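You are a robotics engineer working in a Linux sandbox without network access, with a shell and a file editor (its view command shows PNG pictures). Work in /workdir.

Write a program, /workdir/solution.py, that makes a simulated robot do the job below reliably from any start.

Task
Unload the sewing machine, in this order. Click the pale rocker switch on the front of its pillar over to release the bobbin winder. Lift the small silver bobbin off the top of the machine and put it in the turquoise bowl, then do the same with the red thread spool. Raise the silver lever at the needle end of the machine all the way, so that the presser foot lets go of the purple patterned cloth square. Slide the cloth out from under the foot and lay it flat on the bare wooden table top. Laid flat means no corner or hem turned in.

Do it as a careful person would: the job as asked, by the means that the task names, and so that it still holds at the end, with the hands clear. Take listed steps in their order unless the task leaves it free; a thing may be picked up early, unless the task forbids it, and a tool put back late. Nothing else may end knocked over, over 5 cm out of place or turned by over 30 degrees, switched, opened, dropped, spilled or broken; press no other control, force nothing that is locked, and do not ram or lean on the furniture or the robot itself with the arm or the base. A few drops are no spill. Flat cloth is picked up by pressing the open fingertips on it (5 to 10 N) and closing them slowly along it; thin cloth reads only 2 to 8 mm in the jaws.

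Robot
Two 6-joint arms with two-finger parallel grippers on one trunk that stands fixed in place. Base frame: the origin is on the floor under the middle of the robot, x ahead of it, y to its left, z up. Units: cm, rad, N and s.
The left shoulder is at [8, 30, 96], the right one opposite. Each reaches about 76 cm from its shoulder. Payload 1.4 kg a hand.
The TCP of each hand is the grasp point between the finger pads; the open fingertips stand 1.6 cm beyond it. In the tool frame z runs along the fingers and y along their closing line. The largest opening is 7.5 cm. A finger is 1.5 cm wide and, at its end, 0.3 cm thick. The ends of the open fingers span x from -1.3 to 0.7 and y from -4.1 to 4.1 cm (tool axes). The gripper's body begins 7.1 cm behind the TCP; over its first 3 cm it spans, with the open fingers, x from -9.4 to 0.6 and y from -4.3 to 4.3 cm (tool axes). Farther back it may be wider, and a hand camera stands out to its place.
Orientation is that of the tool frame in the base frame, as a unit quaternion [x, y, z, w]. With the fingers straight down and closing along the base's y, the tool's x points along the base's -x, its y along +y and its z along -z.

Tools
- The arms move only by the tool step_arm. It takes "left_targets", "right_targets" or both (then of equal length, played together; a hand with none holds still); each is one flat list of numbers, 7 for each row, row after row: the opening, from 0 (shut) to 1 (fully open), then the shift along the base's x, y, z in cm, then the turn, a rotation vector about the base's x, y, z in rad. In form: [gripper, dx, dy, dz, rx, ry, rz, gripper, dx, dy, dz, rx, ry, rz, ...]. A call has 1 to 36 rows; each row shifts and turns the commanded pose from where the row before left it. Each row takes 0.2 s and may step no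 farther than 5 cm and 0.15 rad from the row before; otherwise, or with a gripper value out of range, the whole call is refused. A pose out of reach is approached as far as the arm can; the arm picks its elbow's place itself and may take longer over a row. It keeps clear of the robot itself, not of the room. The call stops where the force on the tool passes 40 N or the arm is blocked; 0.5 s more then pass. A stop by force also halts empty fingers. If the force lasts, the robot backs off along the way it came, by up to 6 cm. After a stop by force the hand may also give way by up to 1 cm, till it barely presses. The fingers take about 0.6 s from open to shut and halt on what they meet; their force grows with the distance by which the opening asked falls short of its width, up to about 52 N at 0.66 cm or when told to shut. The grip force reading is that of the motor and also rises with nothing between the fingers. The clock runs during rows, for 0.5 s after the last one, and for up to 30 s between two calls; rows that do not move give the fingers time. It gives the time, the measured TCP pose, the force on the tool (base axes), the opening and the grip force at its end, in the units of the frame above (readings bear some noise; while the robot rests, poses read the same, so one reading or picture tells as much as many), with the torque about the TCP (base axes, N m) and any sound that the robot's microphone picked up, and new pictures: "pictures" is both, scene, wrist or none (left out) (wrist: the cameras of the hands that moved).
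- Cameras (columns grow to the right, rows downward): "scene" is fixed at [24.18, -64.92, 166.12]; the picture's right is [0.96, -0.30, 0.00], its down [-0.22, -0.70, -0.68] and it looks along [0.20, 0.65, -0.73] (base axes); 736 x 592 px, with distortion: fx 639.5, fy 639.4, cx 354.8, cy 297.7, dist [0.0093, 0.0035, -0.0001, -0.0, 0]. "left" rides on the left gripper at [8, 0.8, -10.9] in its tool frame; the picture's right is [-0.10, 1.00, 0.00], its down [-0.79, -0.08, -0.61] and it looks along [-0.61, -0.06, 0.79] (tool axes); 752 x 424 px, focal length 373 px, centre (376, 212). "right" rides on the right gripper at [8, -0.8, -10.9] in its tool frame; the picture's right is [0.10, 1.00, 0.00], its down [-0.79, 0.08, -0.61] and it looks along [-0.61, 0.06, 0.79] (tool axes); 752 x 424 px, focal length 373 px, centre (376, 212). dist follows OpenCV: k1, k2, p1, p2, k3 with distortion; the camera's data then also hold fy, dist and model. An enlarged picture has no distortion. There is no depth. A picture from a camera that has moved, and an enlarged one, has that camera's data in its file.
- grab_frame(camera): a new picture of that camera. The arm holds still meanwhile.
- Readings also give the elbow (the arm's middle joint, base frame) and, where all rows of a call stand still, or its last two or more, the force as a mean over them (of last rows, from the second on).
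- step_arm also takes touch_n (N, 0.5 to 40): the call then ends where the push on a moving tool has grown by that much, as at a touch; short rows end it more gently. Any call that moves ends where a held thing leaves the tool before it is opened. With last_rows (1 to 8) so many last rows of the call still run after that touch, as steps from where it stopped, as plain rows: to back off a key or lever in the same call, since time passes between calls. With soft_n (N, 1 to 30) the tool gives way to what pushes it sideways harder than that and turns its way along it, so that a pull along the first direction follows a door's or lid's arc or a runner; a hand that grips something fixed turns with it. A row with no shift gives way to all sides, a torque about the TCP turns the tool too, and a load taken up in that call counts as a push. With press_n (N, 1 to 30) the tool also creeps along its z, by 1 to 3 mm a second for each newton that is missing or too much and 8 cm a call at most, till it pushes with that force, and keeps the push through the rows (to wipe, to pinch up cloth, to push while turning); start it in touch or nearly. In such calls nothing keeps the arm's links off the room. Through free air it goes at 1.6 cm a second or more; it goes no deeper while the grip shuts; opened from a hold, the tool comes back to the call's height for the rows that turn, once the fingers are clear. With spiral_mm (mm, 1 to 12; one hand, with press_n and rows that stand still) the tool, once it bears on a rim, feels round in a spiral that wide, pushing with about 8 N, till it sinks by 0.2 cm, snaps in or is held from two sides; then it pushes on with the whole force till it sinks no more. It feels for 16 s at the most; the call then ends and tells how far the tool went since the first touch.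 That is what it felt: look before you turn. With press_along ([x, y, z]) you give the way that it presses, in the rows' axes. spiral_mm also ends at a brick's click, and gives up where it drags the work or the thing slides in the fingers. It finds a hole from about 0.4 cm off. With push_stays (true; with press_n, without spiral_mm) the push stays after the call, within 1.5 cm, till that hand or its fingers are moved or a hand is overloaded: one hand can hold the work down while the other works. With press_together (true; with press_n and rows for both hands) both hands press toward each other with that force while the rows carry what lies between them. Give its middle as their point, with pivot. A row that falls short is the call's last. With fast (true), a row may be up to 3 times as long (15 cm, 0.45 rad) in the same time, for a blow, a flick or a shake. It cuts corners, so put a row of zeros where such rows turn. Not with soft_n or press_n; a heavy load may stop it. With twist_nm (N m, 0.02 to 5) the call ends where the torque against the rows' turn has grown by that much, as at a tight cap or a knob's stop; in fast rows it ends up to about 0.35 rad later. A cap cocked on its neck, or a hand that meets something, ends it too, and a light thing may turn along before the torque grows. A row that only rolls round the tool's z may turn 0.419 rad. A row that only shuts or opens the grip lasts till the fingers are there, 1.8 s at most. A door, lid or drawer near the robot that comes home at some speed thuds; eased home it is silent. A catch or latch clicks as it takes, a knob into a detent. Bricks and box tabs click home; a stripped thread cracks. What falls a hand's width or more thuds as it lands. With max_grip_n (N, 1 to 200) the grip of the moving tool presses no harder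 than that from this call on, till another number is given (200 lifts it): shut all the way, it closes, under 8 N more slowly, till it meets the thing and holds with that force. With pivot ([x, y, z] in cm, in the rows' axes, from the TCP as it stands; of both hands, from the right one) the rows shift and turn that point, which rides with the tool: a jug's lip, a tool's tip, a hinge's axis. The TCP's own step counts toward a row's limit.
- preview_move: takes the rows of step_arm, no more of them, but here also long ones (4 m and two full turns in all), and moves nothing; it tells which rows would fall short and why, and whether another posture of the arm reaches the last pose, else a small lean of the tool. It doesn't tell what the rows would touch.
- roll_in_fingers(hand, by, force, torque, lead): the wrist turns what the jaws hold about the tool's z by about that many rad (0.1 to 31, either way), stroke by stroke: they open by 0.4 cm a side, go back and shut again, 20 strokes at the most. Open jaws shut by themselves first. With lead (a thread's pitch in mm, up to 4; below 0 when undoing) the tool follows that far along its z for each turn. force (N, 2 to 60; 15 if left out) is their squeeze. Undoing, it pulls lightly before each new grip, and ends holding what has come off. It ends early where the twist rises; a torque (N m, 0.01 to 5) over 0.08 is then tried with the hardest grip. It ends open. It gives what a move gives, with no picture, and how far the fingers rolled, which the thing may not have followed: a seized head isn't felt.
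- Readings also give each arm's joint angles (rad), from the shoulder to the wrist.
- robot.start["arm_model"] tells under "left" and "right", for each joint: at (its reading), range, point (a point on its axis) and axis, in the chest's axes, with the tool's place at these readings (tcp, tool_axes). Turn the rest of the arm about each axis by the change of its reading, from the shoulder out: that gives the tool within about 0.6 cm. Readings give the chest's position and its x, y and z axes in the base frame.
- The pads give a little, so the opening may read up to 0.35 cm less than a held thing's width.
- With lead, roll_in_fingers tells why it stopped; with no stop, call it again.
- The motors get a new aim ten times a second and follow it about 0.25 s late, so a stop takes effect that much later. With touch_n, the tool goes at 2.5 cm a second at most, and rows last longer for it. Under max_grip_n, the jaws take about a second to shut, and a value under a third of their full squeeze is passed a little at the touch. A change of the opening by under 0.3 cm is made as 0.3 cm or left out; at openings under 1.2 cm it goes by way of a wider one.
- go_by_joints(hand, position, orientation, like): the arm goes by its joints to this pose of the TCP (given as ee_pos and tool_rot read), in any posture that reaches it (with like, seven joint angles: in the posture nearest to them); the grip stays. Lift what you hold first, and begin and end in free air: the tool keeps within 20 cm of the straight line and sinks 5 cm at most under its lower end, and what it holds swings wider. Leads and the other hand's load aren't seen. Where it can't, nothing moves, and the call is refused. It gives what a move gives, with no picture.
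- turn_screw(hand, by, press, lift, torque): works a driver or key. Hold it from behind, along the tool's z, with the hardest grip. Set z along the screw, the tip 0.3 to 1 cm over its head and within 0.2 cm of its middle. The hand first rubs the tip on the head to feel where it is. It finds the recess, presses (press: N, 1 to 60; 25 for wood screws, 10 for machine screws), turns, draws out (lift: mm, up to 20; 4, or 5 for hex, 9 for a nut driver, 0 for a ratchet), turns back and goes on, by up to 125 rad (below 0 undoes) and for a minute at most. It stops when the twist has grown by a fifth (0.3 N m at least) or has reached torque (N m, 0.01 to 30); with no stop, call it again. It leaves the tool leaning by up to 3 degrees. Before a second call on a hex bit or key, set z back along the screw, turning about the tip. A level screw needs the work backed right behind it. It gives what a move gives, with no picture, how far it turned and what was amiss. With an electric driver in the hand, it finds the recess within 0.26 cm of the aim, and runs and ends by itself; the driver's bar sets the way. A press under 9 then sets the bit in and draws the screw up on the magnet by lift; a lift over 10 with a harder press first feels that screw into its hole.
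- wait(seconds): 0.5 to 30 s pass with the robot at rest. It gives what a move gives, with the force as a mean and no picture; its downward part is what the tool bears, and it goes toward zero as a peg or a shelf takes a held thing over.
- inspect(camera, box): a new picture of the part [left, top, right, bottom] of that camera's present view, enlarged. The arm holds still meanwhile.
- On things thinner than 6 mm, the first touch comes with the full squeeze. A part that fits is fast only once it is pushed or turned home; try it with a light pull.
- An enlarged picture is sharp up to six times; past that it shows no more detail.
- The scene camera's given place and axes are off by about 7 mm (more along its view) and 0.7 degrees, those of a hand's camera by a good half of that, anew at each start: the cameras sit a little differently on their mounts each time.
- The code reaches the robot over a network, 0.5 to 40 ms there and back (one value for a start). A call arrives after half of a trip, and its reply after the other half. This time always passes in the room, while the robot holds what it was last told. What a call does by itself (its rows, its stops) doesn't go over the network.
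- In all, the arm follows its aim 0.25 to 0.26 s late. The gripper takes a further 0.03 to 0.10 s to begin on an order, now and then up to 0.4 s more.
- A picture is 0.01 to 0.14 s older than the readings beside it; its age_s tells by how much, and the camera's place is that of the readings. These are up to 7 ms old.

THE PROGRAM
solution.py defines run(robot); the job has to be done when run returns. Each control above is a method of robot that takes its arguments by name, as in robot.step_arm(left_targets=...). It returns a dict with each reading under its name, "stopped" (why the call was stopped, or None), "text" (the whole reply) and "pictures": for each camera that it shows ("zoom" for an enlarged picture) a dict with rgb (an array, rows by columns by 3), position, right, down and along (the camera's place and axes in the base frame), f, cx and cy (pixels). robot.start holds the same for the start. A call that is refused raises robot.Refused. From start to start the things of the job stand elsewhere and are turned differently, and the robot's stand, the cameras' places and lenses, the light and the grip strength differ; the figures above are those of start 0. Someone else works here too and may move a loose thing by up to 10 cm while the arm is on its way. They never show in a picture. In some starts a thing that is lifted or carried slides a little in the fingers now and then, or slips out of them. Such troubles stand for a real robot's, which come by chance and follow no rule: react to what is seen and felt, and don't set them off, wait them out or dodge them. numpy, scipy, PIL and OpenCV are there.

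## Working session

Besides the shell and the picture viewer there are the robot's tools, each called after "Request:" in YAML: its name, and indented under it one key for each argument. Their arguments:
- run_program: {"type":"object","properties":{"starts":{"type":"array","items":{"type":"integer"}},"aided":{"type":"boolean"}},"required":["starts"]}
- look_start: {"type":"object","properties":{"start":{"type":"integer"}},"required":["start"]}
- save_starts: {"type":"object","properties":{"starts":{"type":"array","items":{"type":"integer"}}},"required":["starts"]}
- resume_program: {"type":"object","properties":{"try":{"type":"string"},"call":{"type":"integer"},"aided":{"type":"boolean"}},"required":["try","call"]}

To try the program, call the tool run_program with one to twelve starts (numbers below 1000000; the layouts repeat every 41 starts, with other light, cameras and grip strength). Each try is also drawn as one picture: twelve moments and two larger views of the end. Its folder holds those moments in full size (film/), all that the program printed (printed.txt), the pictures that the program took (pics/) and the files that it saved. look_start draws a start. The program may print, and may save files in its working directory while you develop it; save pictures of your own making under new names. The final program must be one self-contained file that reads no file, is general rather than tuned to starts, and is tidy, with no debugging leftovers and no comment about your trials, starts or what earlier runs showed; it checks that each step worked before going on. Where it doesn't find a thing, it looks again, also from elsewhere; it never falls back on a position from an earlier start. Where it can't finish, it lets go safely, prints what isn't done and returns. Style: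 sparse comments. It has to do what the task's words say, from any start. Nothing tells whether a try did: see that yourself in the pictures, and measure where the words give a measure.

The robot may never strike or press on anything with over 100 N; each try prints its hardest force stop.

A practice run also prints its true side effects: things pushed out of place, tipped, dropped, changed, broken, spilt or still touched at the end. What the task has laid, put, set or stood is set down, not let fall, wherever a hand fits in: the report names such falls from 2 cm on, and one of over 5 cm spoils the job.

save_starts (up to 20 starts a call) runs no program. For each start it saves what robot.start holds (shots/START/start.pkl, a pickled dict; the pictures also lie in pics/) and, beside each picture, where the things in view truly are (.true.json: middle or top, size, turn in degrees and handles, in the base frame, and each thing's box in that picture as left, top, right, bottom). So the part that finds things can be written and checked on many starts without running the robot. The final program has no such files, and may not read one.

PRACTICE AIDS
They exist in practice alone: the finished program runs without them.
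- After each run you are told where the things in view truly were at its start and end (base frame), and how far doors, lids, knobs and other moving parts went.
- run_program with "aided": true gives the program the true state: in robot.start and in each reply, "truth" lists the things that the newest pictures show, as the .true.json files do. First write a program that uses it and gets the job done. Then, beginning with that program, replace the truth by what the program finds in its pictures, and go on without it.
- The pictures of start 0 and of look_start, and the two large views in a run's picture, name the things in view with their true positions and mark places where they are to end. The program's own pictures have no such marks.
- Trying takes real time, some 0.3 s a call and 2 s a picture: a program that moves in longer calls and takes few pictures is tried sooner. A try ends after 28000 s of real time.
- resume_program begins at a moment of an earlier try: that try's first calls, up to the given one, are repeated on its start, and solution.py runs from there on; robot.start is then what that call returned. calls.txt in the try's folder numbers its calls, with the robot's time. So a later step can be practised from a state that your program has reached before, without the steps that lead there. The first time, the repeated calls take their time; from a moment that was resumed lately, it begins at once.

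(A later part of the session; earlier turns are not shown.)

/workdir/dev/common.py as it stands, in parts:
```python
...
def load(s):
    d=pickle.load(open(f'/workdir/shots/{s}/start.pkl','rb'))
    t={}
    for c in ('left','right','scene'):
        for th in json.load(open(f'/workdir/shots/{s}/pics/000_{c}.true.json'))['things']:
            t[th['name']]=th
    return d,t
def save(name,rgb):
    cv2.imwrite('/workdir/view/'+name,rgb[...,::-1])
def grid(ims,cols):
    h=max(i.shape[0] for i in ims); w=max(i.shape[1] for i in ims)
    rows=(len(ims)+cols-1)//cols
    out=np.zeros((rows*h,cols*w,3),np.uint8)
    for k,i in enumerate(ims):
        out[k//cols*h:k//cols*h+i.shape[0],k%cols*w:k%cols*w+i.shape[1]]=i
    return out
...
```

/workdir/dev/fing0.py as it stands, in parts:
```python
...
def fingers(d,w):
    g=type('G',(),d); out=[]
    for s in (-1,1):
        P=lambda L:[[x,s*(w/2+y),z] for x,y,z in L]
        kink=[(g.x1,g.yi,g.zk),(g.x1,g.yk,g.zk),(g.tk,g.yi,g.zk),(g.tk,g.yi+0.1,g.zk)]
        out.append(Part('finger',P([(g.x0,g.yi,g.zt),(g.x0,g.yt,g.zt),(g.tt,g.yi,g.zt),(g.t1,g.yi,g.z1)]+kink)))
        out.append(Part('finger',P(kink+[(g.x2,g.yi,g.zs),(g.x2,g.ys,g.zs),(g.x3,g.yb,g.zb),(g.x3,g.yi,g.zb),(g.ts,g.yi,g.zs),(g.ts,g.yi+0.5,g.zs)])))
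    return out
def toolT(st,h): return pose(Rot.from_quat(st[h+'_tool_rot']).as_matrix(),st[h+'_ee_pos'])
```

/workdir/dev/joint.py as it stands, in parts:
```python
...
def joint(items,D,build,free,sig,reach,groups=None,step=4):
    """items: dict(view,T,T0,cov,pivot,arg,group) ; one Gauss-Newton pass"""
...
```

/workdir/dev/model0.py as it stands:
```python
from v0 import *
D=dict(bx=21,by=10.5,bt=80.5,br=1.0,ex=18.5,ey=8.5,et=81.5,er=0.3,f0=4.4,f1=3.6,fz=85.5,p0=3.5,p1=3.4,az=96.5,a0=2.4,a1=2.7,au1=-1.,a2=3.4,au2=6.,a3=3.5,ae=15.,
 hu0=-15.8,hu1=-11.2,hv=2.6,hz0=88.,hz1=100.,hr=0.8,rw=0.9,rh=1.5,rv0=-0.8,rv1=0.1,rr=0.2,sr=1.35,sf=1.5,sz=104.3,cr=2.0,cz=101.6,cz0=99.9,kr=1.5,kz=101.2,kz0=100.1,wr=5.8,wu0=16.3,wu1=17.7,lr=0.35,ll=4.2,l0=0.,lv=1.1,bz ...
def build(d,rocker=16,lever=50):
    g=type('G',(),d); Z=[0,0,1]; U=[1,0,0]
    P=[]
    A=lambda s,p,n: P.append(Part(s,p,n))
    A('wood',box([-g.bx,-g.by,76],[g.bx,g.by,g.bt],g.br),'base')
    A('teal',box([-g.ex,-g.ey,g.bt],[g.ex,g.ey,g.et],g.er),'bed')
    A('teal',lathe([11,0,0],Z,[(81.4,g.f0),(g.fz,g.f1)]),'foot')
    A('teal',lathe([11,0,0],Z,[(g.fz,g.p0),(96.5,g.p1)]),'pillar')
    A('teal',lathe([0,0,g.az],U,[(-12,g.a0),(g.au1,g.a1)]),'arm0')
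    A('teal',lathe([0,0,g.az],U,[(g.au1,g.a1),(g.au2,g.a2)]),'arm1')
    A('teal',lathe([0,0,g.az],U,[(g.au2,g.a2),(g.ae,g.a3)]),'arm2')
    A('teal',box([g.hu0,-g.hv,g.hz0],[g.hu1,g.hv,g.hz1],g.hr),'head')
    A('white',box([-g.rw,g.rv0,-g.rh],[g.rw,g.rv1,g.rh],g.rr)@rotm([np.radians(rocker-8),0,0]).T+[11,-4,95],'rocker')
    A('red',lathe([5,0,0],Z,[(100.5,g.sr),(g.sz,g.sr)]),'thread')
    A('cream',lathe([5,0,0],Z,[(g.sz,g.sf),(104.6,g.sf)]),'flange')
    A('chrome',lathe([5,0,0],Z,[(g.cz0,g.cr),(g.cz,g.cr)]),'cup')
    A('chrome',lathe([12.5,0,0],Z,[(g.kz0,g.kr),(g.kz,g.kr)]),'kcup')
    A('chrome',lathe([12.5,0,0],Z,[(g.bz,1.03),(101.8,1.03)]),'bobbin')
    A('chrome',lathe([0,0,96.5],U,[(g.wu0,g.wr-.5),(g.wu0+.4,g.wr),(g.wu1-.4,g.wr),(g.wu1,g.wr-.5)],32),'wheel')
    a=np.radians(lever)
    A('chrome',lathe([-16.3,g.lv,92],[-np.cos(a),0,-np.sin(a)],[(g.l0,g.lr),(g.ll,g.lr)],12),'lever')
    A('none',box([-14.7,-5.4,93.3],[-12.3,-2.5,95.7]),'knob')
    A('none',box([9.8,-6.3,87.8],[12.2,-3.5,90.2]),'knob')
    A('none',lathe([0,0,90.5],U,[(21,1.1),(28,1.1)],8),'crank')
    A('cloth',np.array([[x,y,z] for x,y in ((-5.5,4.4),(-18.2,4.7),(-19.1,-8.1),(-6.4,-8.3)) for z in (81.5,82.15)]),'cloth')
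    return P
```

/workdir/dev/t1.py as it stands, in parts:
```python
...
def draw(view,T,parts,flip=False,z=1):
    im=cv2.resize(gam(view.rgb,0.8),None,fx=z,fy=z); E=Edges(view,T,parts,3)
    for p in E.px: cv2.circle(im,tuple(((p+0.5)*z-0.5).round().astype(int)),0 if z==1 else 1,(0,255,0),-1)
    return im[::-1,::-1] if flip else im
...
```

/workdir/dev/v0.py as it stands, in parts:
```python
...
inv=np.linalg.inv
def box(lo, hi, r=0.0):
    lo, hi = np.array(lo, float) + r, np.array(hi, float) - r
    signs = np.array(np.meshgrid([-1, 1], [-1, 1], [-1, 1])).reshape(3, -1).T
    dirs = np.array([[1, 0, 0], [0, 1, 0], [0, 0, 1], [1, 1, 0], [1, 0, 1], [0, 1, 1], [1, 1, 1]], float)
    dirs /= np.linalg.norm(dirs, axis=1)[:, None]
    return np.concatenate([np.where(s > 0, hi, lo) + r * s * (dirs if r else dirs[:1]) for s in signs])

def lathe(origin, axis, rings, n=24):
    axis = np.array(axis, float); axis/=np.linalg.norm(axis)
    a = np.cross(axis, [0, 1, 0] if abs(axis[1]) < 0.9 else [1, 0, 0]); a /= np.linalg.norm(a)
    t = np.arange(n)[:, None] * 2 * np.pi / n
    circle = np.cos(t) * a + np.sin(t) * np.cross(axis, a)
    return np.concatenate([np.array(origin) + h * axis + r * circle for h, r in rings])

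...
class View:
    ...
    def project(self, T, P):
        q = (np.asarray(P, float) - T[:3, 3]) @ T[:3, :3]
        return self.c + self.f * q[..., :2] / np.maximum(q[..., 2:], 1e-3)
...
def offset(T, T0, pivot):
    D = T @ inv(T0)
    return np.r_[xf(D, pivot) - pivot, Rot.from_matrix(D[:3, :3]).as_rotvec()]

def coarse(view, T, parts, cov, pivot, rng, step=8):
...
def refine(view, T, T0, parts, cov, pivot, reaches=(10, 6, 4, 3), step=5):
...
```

View /workdir/view/a.png

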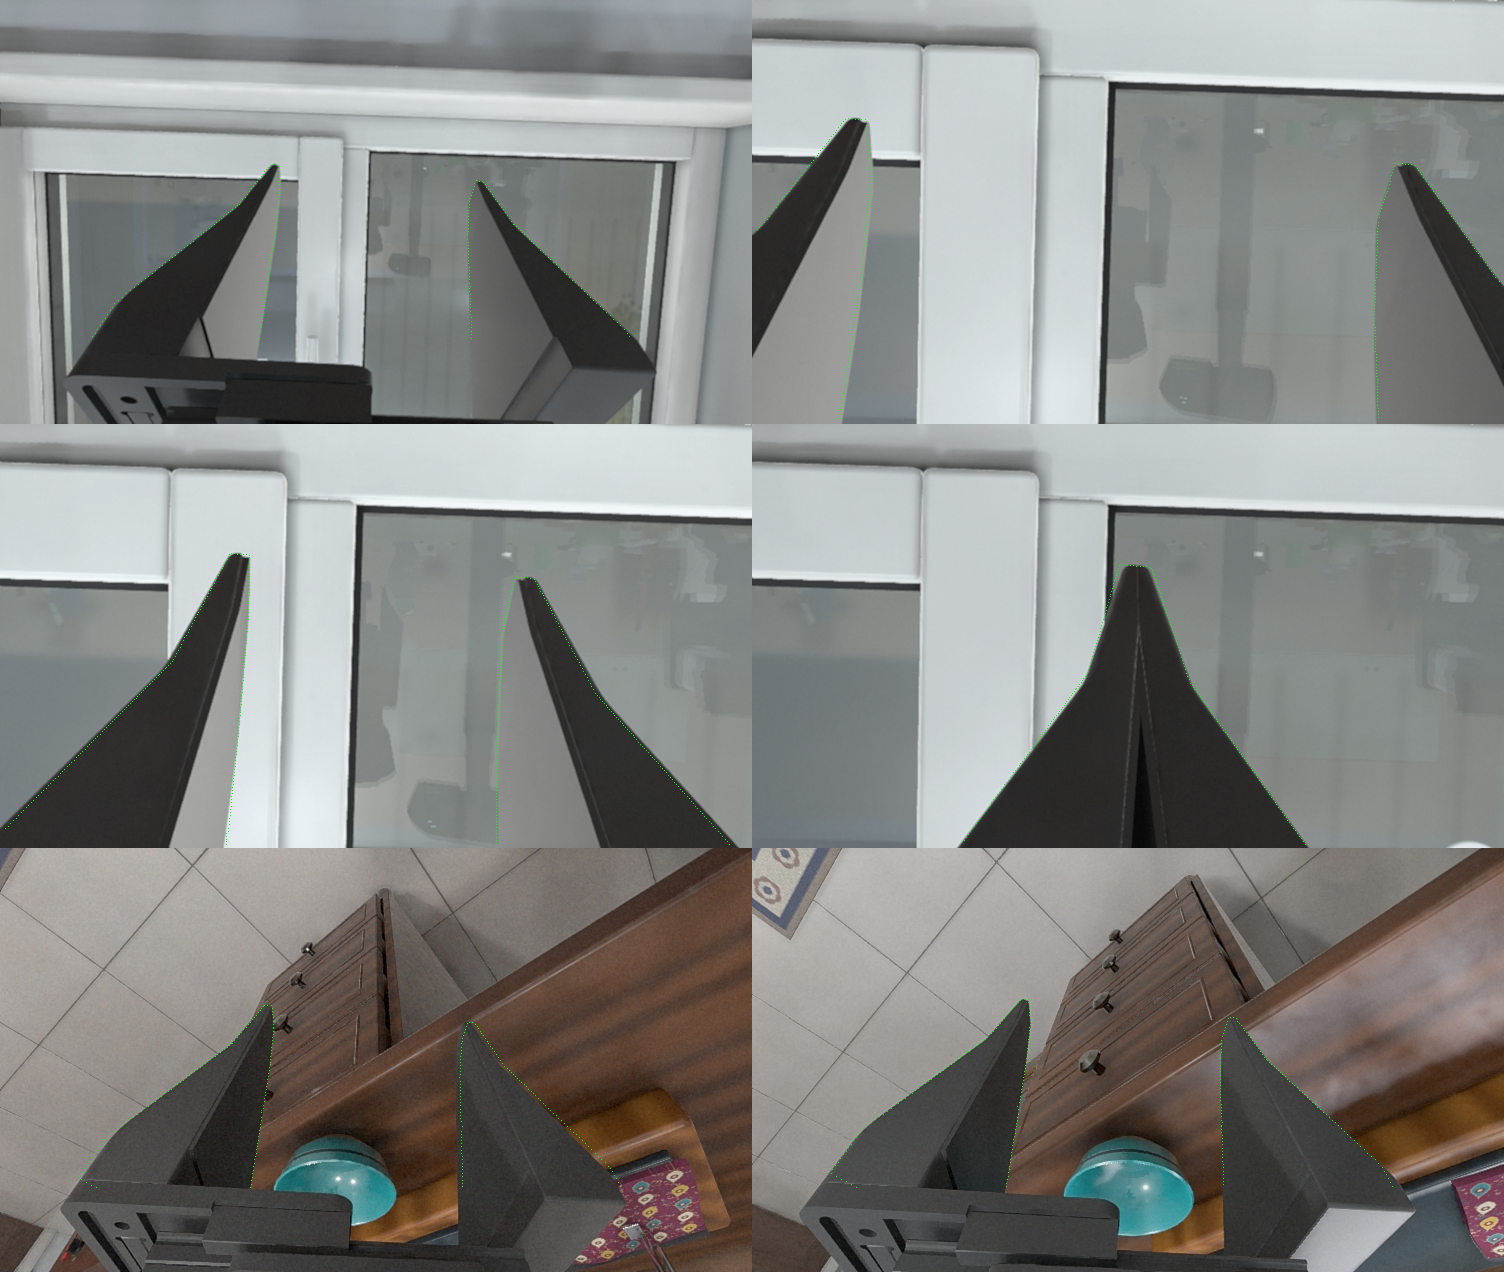

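```bash
cd /workdir/dev; python3 - <<'EOF'
import re
s=open('model0.py').read()
s=s.replace("az=96.5,a0=2.4,a1=2.7,au1=-1.,a2=3.4,au2=6.,a3=3.5,ae=15.,","z0=96.8,z1=96.8,z2=96.7,z3=96.5,a0=2.7,a1=2.85,au1=0.,a2=3.4,au2=8.,a3=3.5,ae=15.,rot=8.,")
s=s.replace("""lathe([0,0,g.az],U,[(-12,g.a0),(g.au1,g.a1)])""","np.r_[ring(-12,g.z0,g.a0),ring(g.au1,g.z1,g.a1)]")
s=s.replace("""lathe([0,0,g.az],U,[(g.au1,g.a1),(g.au2,g.a2)])""","np.r_[ring(g.au1,g.z1,g.a1),ring(g.au2,g.z2,g.a2)]")
s=s.replace("""lathe([0,0,g.az],U,[(g.au2,g.a2),(g.ae,g.a3)])""","np.r_[ring(g.au2,g.z2,g.a2),ring(g.ae,g.z3,g.a3)]")
s=s.replace("    P=[]\n","    P=[]; ring=lambda u,z,r: lathe([u,0,z],U,[(0,r)])\n")
s=s.replace("rocker-8","rocker-16+10*g.rot").replace("rot=8.","rot=0.8").replace("wr=5.8,wu0=16.3,wu1=17.7","wr=6.0,wu0=16.6,wu1=18.").replace("hv=2.6","hv=2.4")
open('model0.py','w').write(s)
EOF
cat > t3.py <<'EOF'
from common import *; from fing0 import *; from joint import joint; from t1 import draw,MT; from model0 import *
F=pickle.load(open('F.pkl','rb'))
rng=np.random.default_rng(0); items=[]
def mask(v,Tm,w):
    for p in [f.points for f in fingers(F,w)]+[box([-9,-max(4.6,w/2+2.6),-8],[0.9,max(4.6,w/2+2.6),-5.9])]:
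        cv2.fillConvexPoly(v.free,cv2.convexHull(np.clip(v.project(Tm,p),-3000,3000).astype(np.int32)),0)
    v.free=cv2.erode(v.free,np.ones((9,9),np.uint8))
parts=build(D)
for run,s,sel in (('007_start4',4,None),('007_start8',8,None),('006_start30',30,range(8))):
    log=pickle.load(open(f'/workdir/runs/{run}/log.pkl','rb')); mounts={}
    for h in ('left','right'):
        its=[]; cov=np.diag([.3]*3+[.005]*3)**2
        for r in log:
            if r['cam']==h and r['pic']['f']<400:
                v=View(r['pic']); v.free[320:]=0; T0=inv(toolT(r['st'],h))@v.given
                its.append(dict(view=v,T=T0,T0=T0,cov=cov,pivot=T0[:3,3],arg=round(r['st'][h+'_grip_width'],1),group=0))
        T=coarse(its[-1]['view'],its[-1]['T0'],fingers(F,its[-1]['arg']),cov,its[-1]['pivot'],rng)
        for it in its: it['T']=T
        import io,contextlib
        with contextlib.redirect_stdout(io.StringIO()):
            for reach in (10,6,4,3): joint(its,F,fingers,[],0.1,reach)
        mounts[h]=its[0]['T']; print(run,h,offset(its[0]['T'],its[0]['T0'],its[0]['pivot']).round(2))
    for i,r in enumerate(log):
        if sel is not None and i not in sel: continue
        v=View(r['pic']); h=r['cam']
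        if h=='scene':
            T0=inv(MT(s))@v.given; cov=np.diag([.7]*3+[.012]*3)**2; pv=T0[:3,3]; grp=f'{s}scene'; Tt=None
        else:
            Tt=inv(MT(s))@toolT(r['st'],h); T0=Tt@mounts[h]; mask(v,mounts[h],r['st'][h+'_grip_width']); cov=np.diag([.7]*3+[.04]*3)**2; pv=Tt[:3,3]; grp=f'{s}_{i if v.f<400 else i-1}'
        prev=[it for it in items if it['group']==grp]
        if prev: T=prev[0]['T']; q=-1
        else:
            T=coarse(v,T0,parts,cov,pv,rng); T,C,q,E=refine(v,T,T0,parts,cov,pv,(14,10,8,6))
        items.append(dict(view=v,T=T,T0=T0,cov=cov,pivot=pv,arg=16,group=grp,name=f'{s}_{i}{h[0]}'))
free=[k for k in D if k not in('bx','by','l0','cz0','kz0')]
for reach in (12,10,8,8,6,6,5,4,4,3,3): sd=joint(items,D,build,free,0.1,reach)
print({k:(round(float(D[k]),2),round(float(sd[k]),2)) for k in free})
parts=build(D)
for it in items:
    T,C,q,E=refine(it['view'],it['T'],it['T0'],parts,it['cov'],it['pivot'],(3,)); o=offset(it['T'],it['T0'],it['pivot'])
    print(it['name'],o[:3].round(2),np.degrees(o[3:]).round(1),'q %.2f'%q,len(E.P),np.sqrt(np.diag(C))[:3].round(2))
pickle.dump((D,items),open('fit.pkl','wb'))
by={it['name']:it for it in items}
save('a.png',grid([draw(by[n]['view'],by[n]['T'],parts,True) for n in ('4_7r','4_9r','4_10r','8_12r','8_17r','8_20l')],2))
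EOF
time python3 t3.py
```

```text
007_start4 left [ 0.35 -0.09 -0.18 -0.   -0.    0.  ]
007_start4 right [-0.2  -0.04  0.3   0.01 -0.   -0.  ]
007_start8 left [-0.05  0.42 -0.2  -0.   -0.   -0.  ]
007_start8 right [0.01 0.3  0.4  0.   0.   0.  ]
006_start30 left [ 0.05  0.13  0.22  0.01 -0.   -0.01]
006_start30 right [-0.12 -0.04  0.24 -0.    0.    0.  ]
reach 12 inl 0.611 med 0.94
reach 10 inl 0.667 med 0.74
reach 8 inl 0.693 med 0.63
reach 8 inl 0.693 med 0.62
reach 6 inl 0.704 med 0.56
reach 6 inl 0.702 med 0.55
reach 5 inl 0.713 med 0.52
reach 4 inl 0.721 med 0.48
reach 4 inl 0.72 med 0.48
reach 3 inl 0.725 med 0.44
reach 3 inl 0.726 med 0.44
{'bt': (80.49, 0.02), 'br': (0.88, 0.03), 'ex': (18.4, 0.02), 'ey': (8.44, 0.01), 'et': (81.42, 0.02), 'er': (0.18, 0.05), 'f0': (4.39, 0.07), 'f1': (3.11, 0.05), 'fz': (85.38, 0.1), 'p0': (3.23, 0.02), 'p1': (3.39, 0.03), 'z0': (96.41, 0.04), 'z1': (96.77, 0.03), 'z2': (96.95, 0.03), 'z3': (96.48, 0.04), 'a0': (2.75, 0.02), 'a1': (2.43, 0.02), 'au1': (0.05, 0.08), 'a2': (3.25, 0.03), 'au2': (7.97, 0.1), 'a3': (3.32, 0.03), 'ae': (14.91, 0.04), 'rot': (0.81, 0.07), 'hu0': (-15.62, 0.03), 'hu1': (-11.25, 0.03), 'hv': (2.47, 0.02), 'hz0': (88.55, 0.04), 'hz1': (99.94, 0.04), 'hr': (1.05, 0.06), 'rw': (0.92, 0.02), 'rh': (1.42, 0.02), 'rv0': (-0.61, 0.02), 'rv1': (0.19, 0.02), 'rr': (0.23, 0.04), 'sr': (1.33, 0.02), 'sf': (1.48, 0.01), 'sz': (104.14, 0.03), 'cr': (1.91, 0.02), 'cz': (101.36, 0.03), 'kr': (1.22, 0.03), 'kz': (101.05, 0.06), 'wr': (6.15, 0.02), 'wu0': (16.83, 0.03), 'wu1': (18.21, 0.02), 'lr': (0.39, 0.02), 'll': (4.22, 0.07), 'lv': (1.22, 0.03), 'bz': (101.7, 0.09)}
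4_0s [ 0.3   0.59 -0.27] [-0.2 -0.3 -0.3] q 0.88 388 [0.37 0.39 0.32]
4_1s [ 0.3   0.59 -0.27] [-0.2 -0.3 -0.3] q 0.90 718 [0.17 0.18 0.14]
4_2s [ 0.3   0.59 -0.27] [-0.2 -0.3 -0.3] q 0.73 673 [0.15 0.09 0.09]
4_3s [ 0.3   0.59 -0.27] [-0.2 -0.3 -0.3] q 0.83 652 [0.08 0.08 0.1 ]
4_4r [-0.07 -0.09  0.6 ] [ 2.3 -0.8  0. ] q 0.86 471 [0.18 0.1  0.14]
4_5r [-0.17 -0.28  0.7 ] [ 2.3 -1.1  0.7] q 0.76 433 [0.22 0.09 0.15]
4_6r [-0.23 -0.45  0.76] [ 2.1 -1.2  0.3] q 0.72 318 [0.14 0.15 0.14]
4_7r [-0.2  -0.43  1.  ] [ 0.5 -1.3  0.8] q 0.57 275 [0.12 0.15 0.14]
4_8r [-0.27 -0.43  0.86] [ 1.6 -1.1  1. ] q 0.52 294 [0.12 0.1  0.13]
4_9r [-0.38 -0.6   1.  ] [ 0.2 -0.6  1.1] q 0.40 241 [0.13 0.1  0.06]
4_10r [-0.52 -0.71  0.85] [ 0.6 -0.5  0.1] q 0.31 257 [0.08 0.11 0.08]
4_11r [-0.4  -0.42  0.79] [ 1.5 -0.9  0.5] q 0.47 292 [0.13 0.13 0.1 ]
4_12r [-0.34 -0.12  0.74] [ 2.  -0.9  0.7] q 0.62 308 [0.19 0.13 0.08]
4_13r [-0.29 -0.13  0.57] [ 2.3 -0.8  0.5] q 0.88 249 [0.26 0.08 0.12]
4_14r [-0.08 -0.24  0.63] [ 2.2 -0.6  0.9] q 0.62 181 [0.42 0.21 0.16]
4_15r [-0.26 -0.18  0.56] [2.3 0.  0.5] q 0.79 453 [0.13 0.1  0.11]
4_16r [-0.29 -0.29  0.68] [ 2.3 -0.2  0.6] q 0.78 305 [0.12 0.16 0.06]
4_17r [-0.57  0.03  0.59] [ 2.2 -0.3  0.5] q 0.79 452 [0.15 0.1  0.14]
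4_18l [-0.34  0.54 -0.44] [ 2.   2.9 -0.9] q 0.80 309 [0.16 0.14 0.19]
4_19l [-0.25  0.46 -0.73] [ 2.   2.9 -0.7] q 0.82 305 [0.12 0.11 0.13]
4_20l [-0.21  0.62 -0.86] [2.1 3.  0. ] q 0.74 334 [0.15 0.08 0.06]
4_21l [-0.32  0.76 -0.61] [ 2.6  2.8 -0.6] q 0.87 296 [0.1  0.11 0.11]
4_22l [-0.92  0.17 -0.74] [2.9 2.7 0.3] q 0.70 264 [0.13 0.2  0.08]
4_23l [-0.17  0.07 -0.06] [0.  0.3 0.6] q 0.39 74 [0.44 0.56 0.54]
4_24l [-0.28  0.28 -0.78] [ 2.   2.9 -0.4] q 0.71 236 [0.27 0.15 0.22]
4_25l [-0.17  0.34 -0.74] [ 2.2  3.  -0.2] q 0.64 162 [0.35 0.24 0.22]
8_0s [ 0.24  0.46 -1.44] [ 0.3  0.  -0.2] q 0.80 311 [0.55 0.55 0.4 ]
8_1s [ 0.24  0.46 -1.44] [ 0.3  0.  -0.2] q 0.70 680 [0.32 0.29 0.14]
8_2s [ 0.24  0.46 -1.44] [ 0.3  0.  -0.2] q 0.48 503 [0.2  0.41 0.29]
8_3s [ 0.24  0.46 -1.44] [ 0.3  0.  -0.2] q 0.49 494 [0.3  0.33 0.55]
8_4r [ 0.06 -0.33  0.08] [-0.5  0.4 -4.1] q 0.90 449 [0.17 0.1  0.13]
8_5r [-0.12 -0.29  0.01] [-0.7  2.  -3.1] q 0.78 454 [0.21 0.08 0.12]
8_6r [-0.33 -0.09  0.04] [ 0.4  2.4 -2.9] q 0.78 318 [0.14 0.14 0.11]
8_7r [ 0.   -0.3   0.01] [ 0.   2.2 -1.2] q 0.74 260 [0.13 0.13 0.12]
8_8r [-0.19 -0.15  0.04] [ 1.3  2.5 -2.1] q 0.60 311 [0.11 0.09 0.11]
8_9r [-0.33 -0.15  0.07] [ 1.5  2.8 -1.4] q 0.44 263 [0.06 0.07 0.05]
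8_10r [-0.39 -0.16  0.03] [ 2.   2.6 -0.9] q 0.40 289 [0.03 0.05 0.04]
8_11r [-0.25 -0.27 -0.03] [ 0.7  2.6 -2.3] q 0.58 331 [0.09 0.11 0.08]
8_12r [-0.26 -0.05  0.1 ] [ 0.4  1.7 -3.1] q 0.71 321 [0.19 0.12 0.07]
8_13r [-0.08 -0.1   0.34] [ 0.1  0.1 -3.1] q 0.88 232 [0.26 0.08 0.13]
8_14r [ 0.27 -0.34  0.41] [-0.1  0.6 -1.8] q 0.78 172 [0.48 0.21 0.16]
8_15r [ 0.15 -0.49  0.11] [ 0.1  1.  -3.4] q 0.82 414 [0.17 0.11 0.13]
8_16r [ 0.07 -0.5   0.01] [ 0.5  1.9 -3. ] q 0.80 320 [0.1  0.16 0.06]
8_17r [-0.22 -0.18  0.06] [ 0.1  0.7 -3.6] q 0.84 436 [0.16 0.1  0.13]
8_18l [-0.17  0.01 -0.31] [-1.8  0.5 -0.5] q 0.77 320 [0.16 0.13 0.19]
8_19l [-0.14  0.03 -0.5 ] [-1.5  0.7 -1.2] q 0.80 292 [0.11 0.11 0.11]
8_20l [-0.18  0.3  -0.58] [-0.9  1.  -1.3] q 0.73 327 [0.15 0.07 0.06]
8_21l [-0.3   0.33 -0.55] [-1.1  1.3 -0.6] q 0.82 293 [0.1  0.11 0.11]
8_22l [-1.12  0.25 -0.31] [-1.   1.3 -1.1] q 0.78 265 [0.13 0.08 0.07]
8_23l [-0.2   0.1  -0.41] [-0.8  1.1  0.4] q 0.43 65 [0.44 0.39 0.52]
8_24l [-0.06 -0.01 -0.32] [-1.4  0.9 -1.2] q 0.72 208 [0.29 0.16 0.21]
8_25l [-0.2   0.19 -0.42] [-1.2  1.3 -0.9] q 0.57 154 [0.35 0.18 0.2 ]
30_0l [-0.02 -0.18  0.33] [ 1.4  0.7 -0.4] q 0.82 249 [0.3  0.38 0.45]
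30_1l [-0.02 -0.18  0.33] [ 1.4  0.7 -0.4] q 0.73 420 [0.16 0.14 0.2 ]
30_2l [ 0.08 -0.06  0.07] [ 1.4  0.6 -0.3] q 0.69 143 [0.52 0.33 0.43]
30_3l [ 0.08 -0.06  0.07] [ 1.4  0.6 -0.3] q 0.44 272 [0.33 0.22 0.18]
30_4l [ 0.06 -0.26  0.3 ] [ 1.5  0.4 -0.6] q 0.81 249 [0.29 0.36 0.46]
30_5l [ 0.06 -0.26  0.3 ] [ 1.5  0.4 -0.6] q 0.71 406 [0.2  0.15 0.21]
30_6l [ 0.05 -0.27  0.3 ] [ 1.6  0.6 -0.4] q 0.81 247 [0.3  0.37 0.45]
30_7l [ 0.05 -0.27  0.3 ] [ 1.6  0.6 -0.4] q 0.71 406 [0.2  0.15 0.21]
real	0m21.667s
user	0m37.345s
sys	0m1.464s
```

View /workdir/view/a.png

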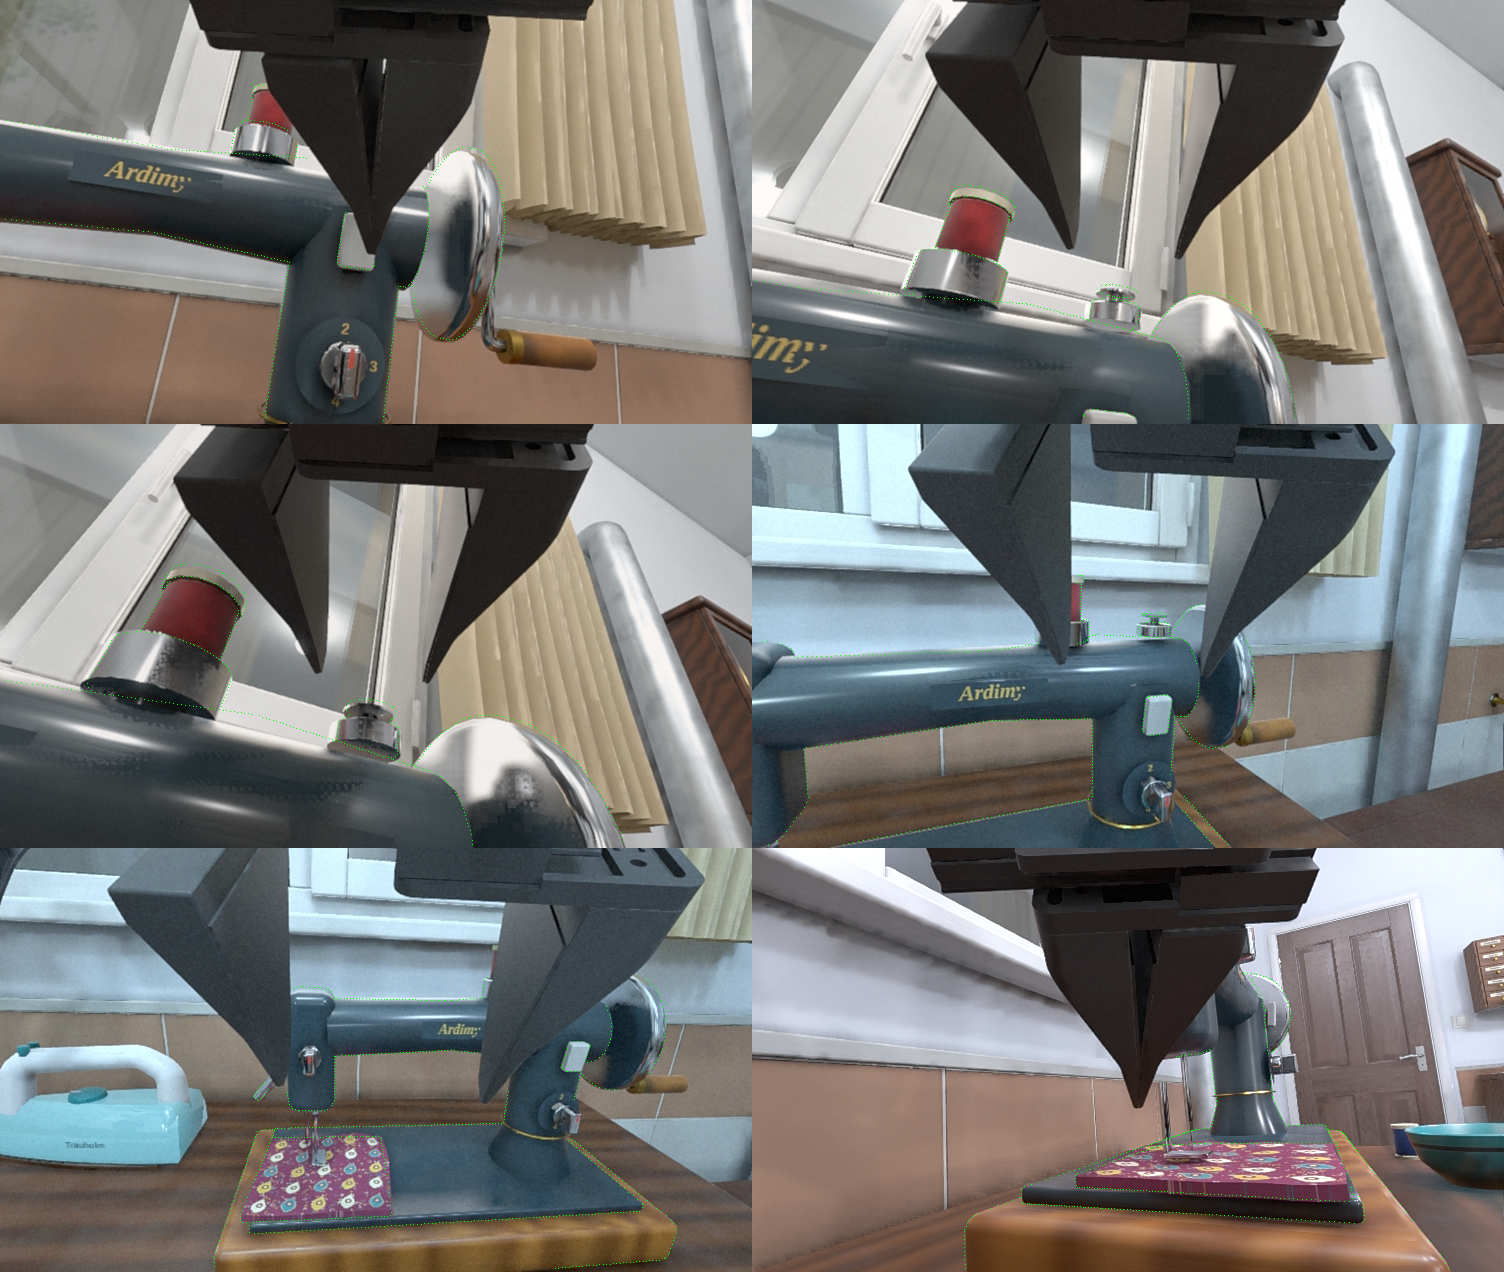

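```bash
cd /workdir/dev; python3 - <<'EOF'
s=open('t3.py').read()
s=s.replace("parts=build(D)\nfor run","D.update(pickle.load(open('fit.pkl','rb'))[0]); D.update(z0=96.5,z1=96.5,z2=96.5,z3=96.5,a0=2.7,a1=2.7,au1=0,a2=3.45,au2=9.5,a3=3.3,kr=1.43,cr=1.95,kz=101.1,kz0=100.1,cz0=99.9)\nparts=build(D)\nfor run")
s=s.replace("('006_start30',30,range(8))","('006_start30',30,range(8)),('005_start0',0,range(9))")
s=s.replace("mounts={}\n","""mounts={}
    if run.startswith('005'):
        d,_=load(0); L=[]
        for r,h,w in zip(log,['right']*5+['left']*4,(7.5,0,0,4.5,4.5,0,0,7.5,7.5)):
            pic=list(r['pictures'].values())[0]; Tt=View(pic).given@inv(inv(toolT(d,h))@View(d['pictures'][h]).given)
            L.append(dict(cam=h,pic=pic,st={h+'_ee_pos':Tt[:3,3],h+'_tool_rot':Rot.from_matrix(Tt[:3,:3]).as_quat(),h+'_grip_width':w}))
        log=L
""")
s=s.replace("('bx','by','l0','cz0','kz0')","('bx','by','l0','z0','z1','z2','z3','kr','cr')").replace("open('fit.pkl','wb')","open('fit2.pkl','wb')")
s=s.replace("    print(it['name']","    if it['name'].split('_')[1][:-1] in '6 7 8 9 10 11 12'.split() or it['name'][0]=='0': print(it['name']")
s=s.replace("('4_7r','4_9r','4_10r','8_12r','8_17r','8_20l')","('0_2r','0_4r','4_10r','30_3l')")
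open('t3b.py','w').write(s)
EOF
time python3 t3b.py | grep -v reach
```

```text
007_start4 left [ 0.35 -0.09 -0.18 -0.   -0.    0.  ]
007_start4 right [-0.2  -0.04  0.3   0.01 -0.   -0.  ]
007_start8 left [-0.05  0.42 -0.2  -0.   -0.   -0.  ]
007_start8 right [0.01 0.3  0.4  0.   0.   0.  ]
006_start30 left [ 0.05  0.13  0.22  0.01 -0.   -0.01]
006_start30 right [-0.12 -0.04  0.24 -0.    0.    0.  ]
005_start0 left [ 0.38 -0.05  0.    0.    0.    0.  ]
005_start0 right [-0.37  0.43 -0.24 -0.   -0.   -0.  ]
{'bt': (80.47, 0.02), 'br': (0.87, 0.03), 'ex': (18.39, 0.02), 'ey': (8.44, 0.01), 'et': (81.42, 0.02), 'er': (0.21, 0.04), 'f0': (4.43, 0.07), 'f1': (3.09, 0.05), 'fz': (85.37, 0.09), 'p0': (3.22, 0.02), 'p1': (3.41, 0.03), 'a0': (2.84, 0.02), 'a1': (2.18, 0.02), 'au1': (0.1, 0.08), 'a2': (2.95, 0.02), 'au2': (9.55, 0.1), 'a3': (3.35, 0.02), 'ae': (14.91, 0.02), 'rot': (0.82, 0.07), 'hu0': (-15.6, 0.03), 'hu1': (-11.24, 0.03), 'hv': (2.46, 0.02), 'hz0': (88.52, 0.04), 'hz1': (99.94, 0.04), 'hr': (1.04, 0.05), 'rw': (0.89, 0.01), 'rh': (1.38, 0.01), 'rv0': (-0.63, 0.02), 'rv1': (0.18, 0.02), 'rr': (0.19, 0.03), 'sr': (1.34, 0.01), 'sf': (1.47, 0.01), 'sz': (104.1, 0.02), 'cz': (101.3, 0.03), 'cz0': (99.73, 0.02), 'kz': (100.93, 0.04), 'kz0': (100.05, 0.03), 'wr': (6.14, 0.02), 'wu0': (16.82, 0.03), 'wu1': (18.22, 0.02), 'lr': (0.39, 0.01), 'll': (4.2, 0.04), 'lv': (1.2, 0.02), 'bz': (101.64, 0.05)}
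4_6r [-0.21 -0.44  0.68] [ 2.3 -1.2  0.3] q 0.67 330 [0.15 0.16 0.13]
4_7r [-0.17 -0.42  0.9 ] [ 1.  -1.1  0.9] q 0.53 282 [0.12 0.15 0.22]
4_8r [-0.25 -0.39  0.83] [ 1.6 -1.2  1.1] q 0.54 318 [0.12 0.1  0.13]
4_9r [-0.4  -0.61  0.93] [ 0.9 -1.   1. ] q 0.38 273 [0.1  0.09 0.05]
4_10r [-0.52 -0.67  0.88] [ 0.9 -1.1  0.1] q 0.37 278 [0.08 0.12 0.07]
4_11r [-0.46 -0.39  0.72] [ 1.8 -1.1 -0. ] q 0.46 311 [0.14 0.12 0.1 ]
4_12r [-0.32 -0.08  0.73] [ 2.  -0.9  0.7] q 0.71 318 [0.18 0.13 0.07]
8_6r [-0.31 -0.05 -0.08] [ 0.6  2.3 -2.8] q 0.74 327 [0.15 0.14 0.13]
8_7r [ 0.02 -0.24 -0.06] [ 0.3  2.3 -1.1] q 0.63 269 [0.13 0.13 0.15]
8_8r [-0.16 -0.11  0.03] [ 1.3  2.5 -2. ] q 0.59 334 [0.11 0.09 0.11]
8_9r [-0.33 -0.15  0.04] [ 1.4  2.8 -1.3] q 0.47 289 [0.06 0.07 0.05]
8_10r [-0.4  -0.13 -0.03] [ 1.4  2.9 -0.5] q 0.48 307 [0.03 0.05 0.03]
8_11r [-0.2  -0.21 -0.01] [ 0.4  2.7 -2.3] q 0.58 353 [0.1  0.11 0.09]
8_12r [-0.22 -0.03  0.09] [ 0.4  1.7 -3. ] q 0.75 325 [0.19 0.12 0.07]
30_6l [ 0.1  -0.27  0.29] [ 1.6  0.6 -0.4] q 0.80 251 [0.31 0.38 0.45]
30_7l [ 0.1  -0.27  0.29] [ 1.6  0.6 -0.4] q 0.74 406 [0.2  0.15 0.21]
0_0r [ 0.03 -0.04  0.53] [ 1.5 -2.3  1.2] q 0.85 435 [0.17 0.09 0.12]
0_1r [-0.27  0.12  0.7 ] [ 0.8 -2.9  1.3] q 0.62 404 [0.08 0.14 0.06]
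0_2r [-0.27  0.12  0.7 ] [ 0.8 -2.9  1.3] q 0.57 434 [0.05 0.07 0.05]
0_3r [-0.39 -0.2   0.7 ] [ 0.9 -2.  -0.1] q 0.51 206 [0.28 0.26 0.2 ]
0_4r [-0.39 -0.2   0.7 ] [ 0.9 -2.  -0.1] q 0.44 356 [0.18 0.15 0.14]
0_5l [-0.17  0.46 -0.76] [ 0.   2.4 -0.2] q 0.75 323 [0.11 0.1  0.13]
0_6l [-0.17  0.46 -0.76] [ 0.   2.4 -0.2] q 0.74 439 [0.09 0.05 0.06]
0_7l [-0.3   0.8  -0.75] [ 0.6  2.5 -0.3] q 0.84 354 [0.1  0.12 0.15]
0_8l [-0.3   0.8  -0.75] [ 0.6  2.5 -0.3] q 0.65 565 [0.08 0.06 0.08]
real	0m23.282s
user	0m40.858s
sys	0m1.598s
```

View /workdir/view/a.png

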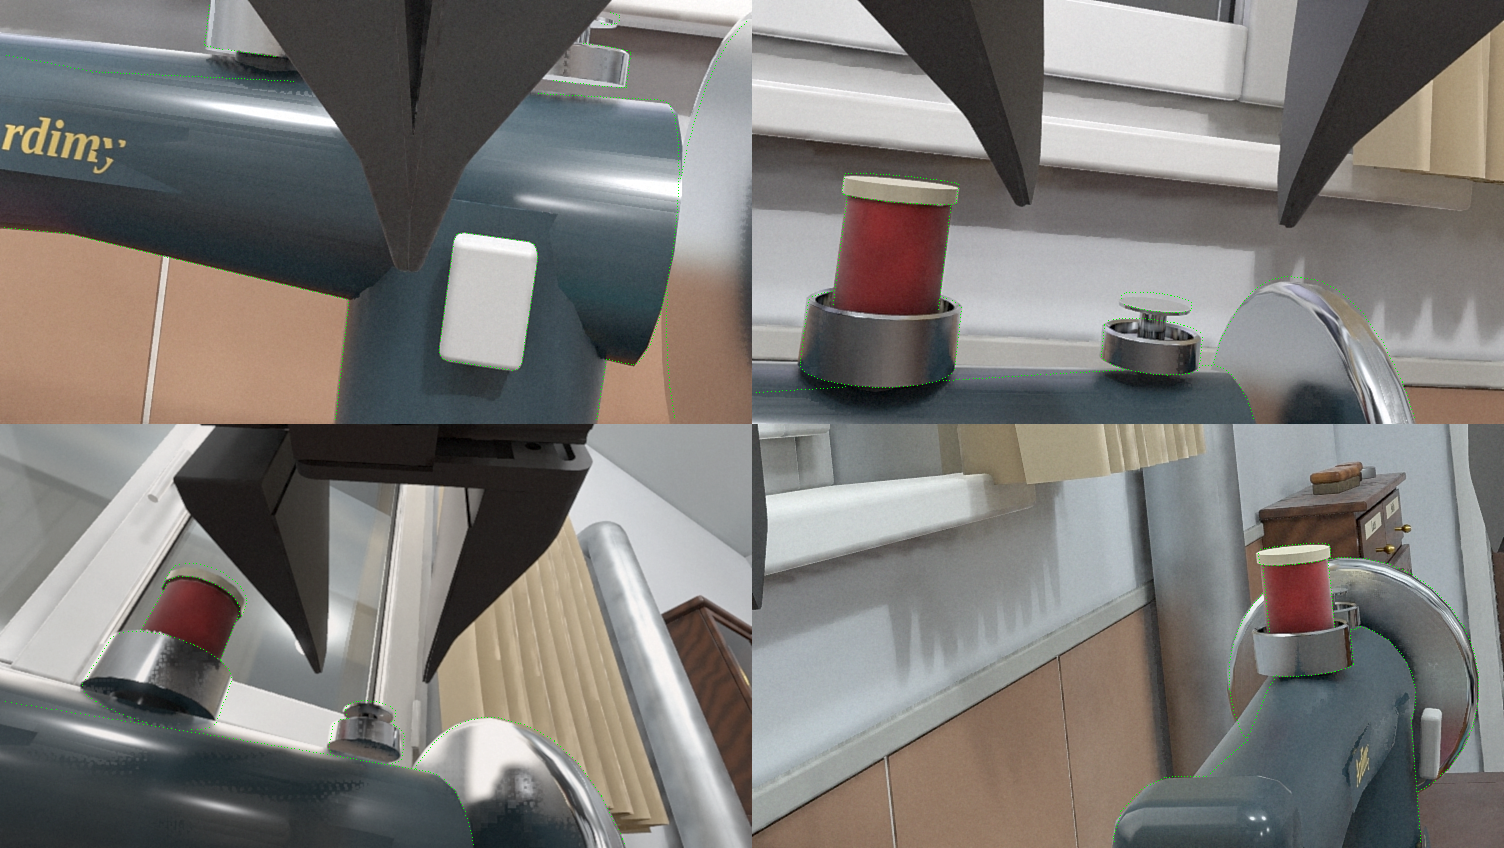

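```bash
cd /workdir/dev; python3 - <<'EOF'
s=open('model0.py').read()
s=s.replace("""np.r_[ring(g.au1,g.z1,g.a1),ring(g.au2,g.z2,g.a2)]""","np.r_[ring(g.au1,g.z1,g.a1),ring(g.ae,g.z3,g.a3)]")
s='\n'.join(l for l in s.split('\n') if "'arm2'" not in l)
s=s.replace("+[11,-4,95]","+[g.ru,-4,g.rz]").replace("rot=0.8,","rot=0.8,ru=11.,rz=95.,b0=76.,wz=96.5,pu=11.,lu=-16.3,lz=92.,").replace("-g.by,76]","-g.by,g.b0]").replace("lathe([0,0,96.5],U","lathe([0,0,g.wz],U").replace("lathe([11,0,0]","lathe([g.pu,0,0]").replace("[-16.3,g.lv,92]","[g.lu,g.lv,g.lz]")
open('model0.py','w').write(s)
s=open('t3b.py').read()
s=s.replace("open('fit.pkl','rb'))[0]); D.update(z0=96.5,z1=96.5,z2=96.5,z3=96.5,a0=2.7,a1=2.7,au1=0,a2=3.45,au2=9.5,a3=3.3,kr=1.43,cr=1.95,kz=101.1,kz0=100.1,cz0=99.9)","open('fit2.pkl','rb'))[0]); D.update(z0=96.5,z1=96.95,z3=96.55,a0=2.8,a1=2.6,au1=0,a3=3.35,cz=101.4,kz=101.05,kz0=100.15,cz0=99.85,sz=104.2,bz=101.7)")
s=s.replace("'z0','z1','z2','z3','kr','cr')","'z2','a2','au2','kr','cr','cz')").replace("open('fit2.pkl','wb')","open('fit3.pkl','wb')")
open('t3c.py','w').write(s)
EOF
time python3 t3c.py | grep -v -e reach -e ^00
```

```text
{'bt': (80.47, 0.02), 'br': (0.79, 0.03), 'ex': (18.41, 0.02), 'ey': (8.45, 0.01), 'et': (81.48, 0.02), 'er': (0.27, 0.04), 'f0': (4.45, 0.07), 'f1': (3.1, 0.05), 'fz': (85.36, 0.09), 'p0': (3.23, 0.02), 'p1': (3.42, 0.03), 'z0': (96.43, 0.03), 'z1': (96.86, 0.02), 'z3': (96.46, 0.02), 'a0': (2.74, 0.02), 'a1': (2.48, 0.01), 'au1': (-0.01, 0.08), 'a3': (3.31, 0.02), 'ae': (14.93, 0.02), 'rot': (0.82, 0.07), 'ru': (10.99, 0.02), 'rz': (95.01, 0.02), 'b0': (76.12, 0.03), 'wz': (96.46, 0.03), 'pu': (10.99, 0.02), 'lu': (-16.28, 0.05), 'lz': (91.83, 0.05), 'hu0': (-15.61, 0.03), 'hu1': (-11.27, 0.03), 'hv': (2.46, 0.02), 'hz0': (88.57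, 0.04), 'hz1': (99.96, 0.04), 'hr': (1.01, 0.05), 'rw': (0.9, 0.01), 'rh': (1.4, 0.01), 'rv0': (-0.62, 0.02), 'rv1': (0.18, 0.02), 'rr': (0.2, 0.03), 'sr': (1.35, 0.01), 'sf': (1.48, 0.01), 'sz': (104.16, 0.02), 'cz0': (99.77, 0.03), 'kz': (100.99, 0.04), 'kz0': (100.1, 0.04), 'wr': (6.15, 0.02), 'wu0': (16.82, 0.03), 'wu1': (18.22, 0.02), 'lr': (0.39, 0.01), 'll': (4.06, 0.06), 'lv': (1.26, 0.03), 'bz': (101.6, 0.04)}
4_6r [-0.25 -0.5   0.74] [ 2.3 -1.2  0.2] q 0.70 319 [0.14 0.16 0.13]
4_7r [-0.18 -0.49  1.02] [ 0.7 -1.2  0.9] q 0.56 277 [0.11 0.15 0.14]
4_8r [-0.29 -0.47  0.84] [ 1.9 -1.1  0.9] q 0.54 320 [0.12 0.1  0.12]
4_9r [-0.37 -0.64  0.97] [ 0.6 -0.6  1.3] q 0.39 252 [0.1  0.09 0.05]
4_10r [-0.53 -0.65  0.93] [ 0.1  0.  -0.3] q 0.35 268 [0.08 0.11 0.07]
4_11r [-0.35 -0.47  0.8 ] [ 1.7 -0.7  0.9] q 0.58 309 [0.12 0.12 0.09]
4_12r [-0.37 -0.12  0.77] [ 2.  -0.9  0.6] q 0.66 308 [0.19 0.13 0.08]
8_6r [-0.3  -0.2   0.04] [ 0.5  2.5 -2.7] q 0.78 330 [0.16 0.14 0.13]
8_7r [ 0.02 -0.41 -0.02] [ 0.3  2.2 -0.9] q 0.76 267 [0.13 0.12 0.12]
8_8r [-0.19 -0.19  0.05] [ 1.4  2.7 -2.1] q 0.65 338 [0.11 0.08 0.11]
8_9r [-0.29 -0.19  0.09] [ 1.1  3.4 -1. ] q 0.54 273 [0.06 0.07 0.05]
8_10r [-0.39 -0.23  0.03] [ 2.4  2.9 -0.8] q 0.54 305 [0.03 0.05 0.03]
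8_11r [-0.24 -0.27 -0.  ] [ 0.7  2.7 -2.3] q 0.65 342 [0.09 0.1  0.08]
8_12r [-0.26 -0.05  0.14] [ 0.4  1.7 -3.1] q 0.71 321 [0.19 0.12 0.07]
30_6l [ 0.06 -0.27  0.28] [ 1.6  0.5 -0.4] q 0.83 247 [0.3  0.37 0.44]
30_7l [ 0.06 -0.27  0.28] [ 1.6  0.5 -0.4] q 0.76 399 [0.19 0.15 0.19]
0_0r [-0.   -0.06  0.56] [ 1.5 -2.4  1.1] q 0.92 433 [0.17 0.09 0.12]
0_1r [-0.3  -0.    0.72] [ 1.  -2.9  1.2] q 0.70 404 [0.08 0.13 0.05]
0_2r [-0.3  -0.    0.72] [ 1.  -2.9  1.2] q 0.65 428 [0.05 0.06 0.05]
0_3r [-0.3  -0.3   0.72] [ 1.3 -1.9  0.5] q 0.57 203 [0.28 0.24 0.18]
0_4r [-0.3  -0.3   0.72] [ 1.3 -1.9  0.5] q 0.54 342 [0.18 0.12 0.11]
0_5l [-0.21  0.45 -0.73] [ 0.1  2.4 -0.2] q 0.75 320 [0.1  0.09 0.12]
0_6l [-0.21  0.45 -0.73] [ 0.1  2.4 -0.2] q 0.74 434 [0.09 0.05 0.06]
0_7l [-0.28  0.81 -0.81] [ 0.7  2.4 -0.3] q 0.85 355 [0.1  0.12 0.15]
0_8l [-0.28  0.81 -0.81] [ 0.7  2.4 -0.3] q 0.68 566 [0.07 0.06 0.08]
real	0m22.338s
user	0m39.040s
sys	0m1.498s
```

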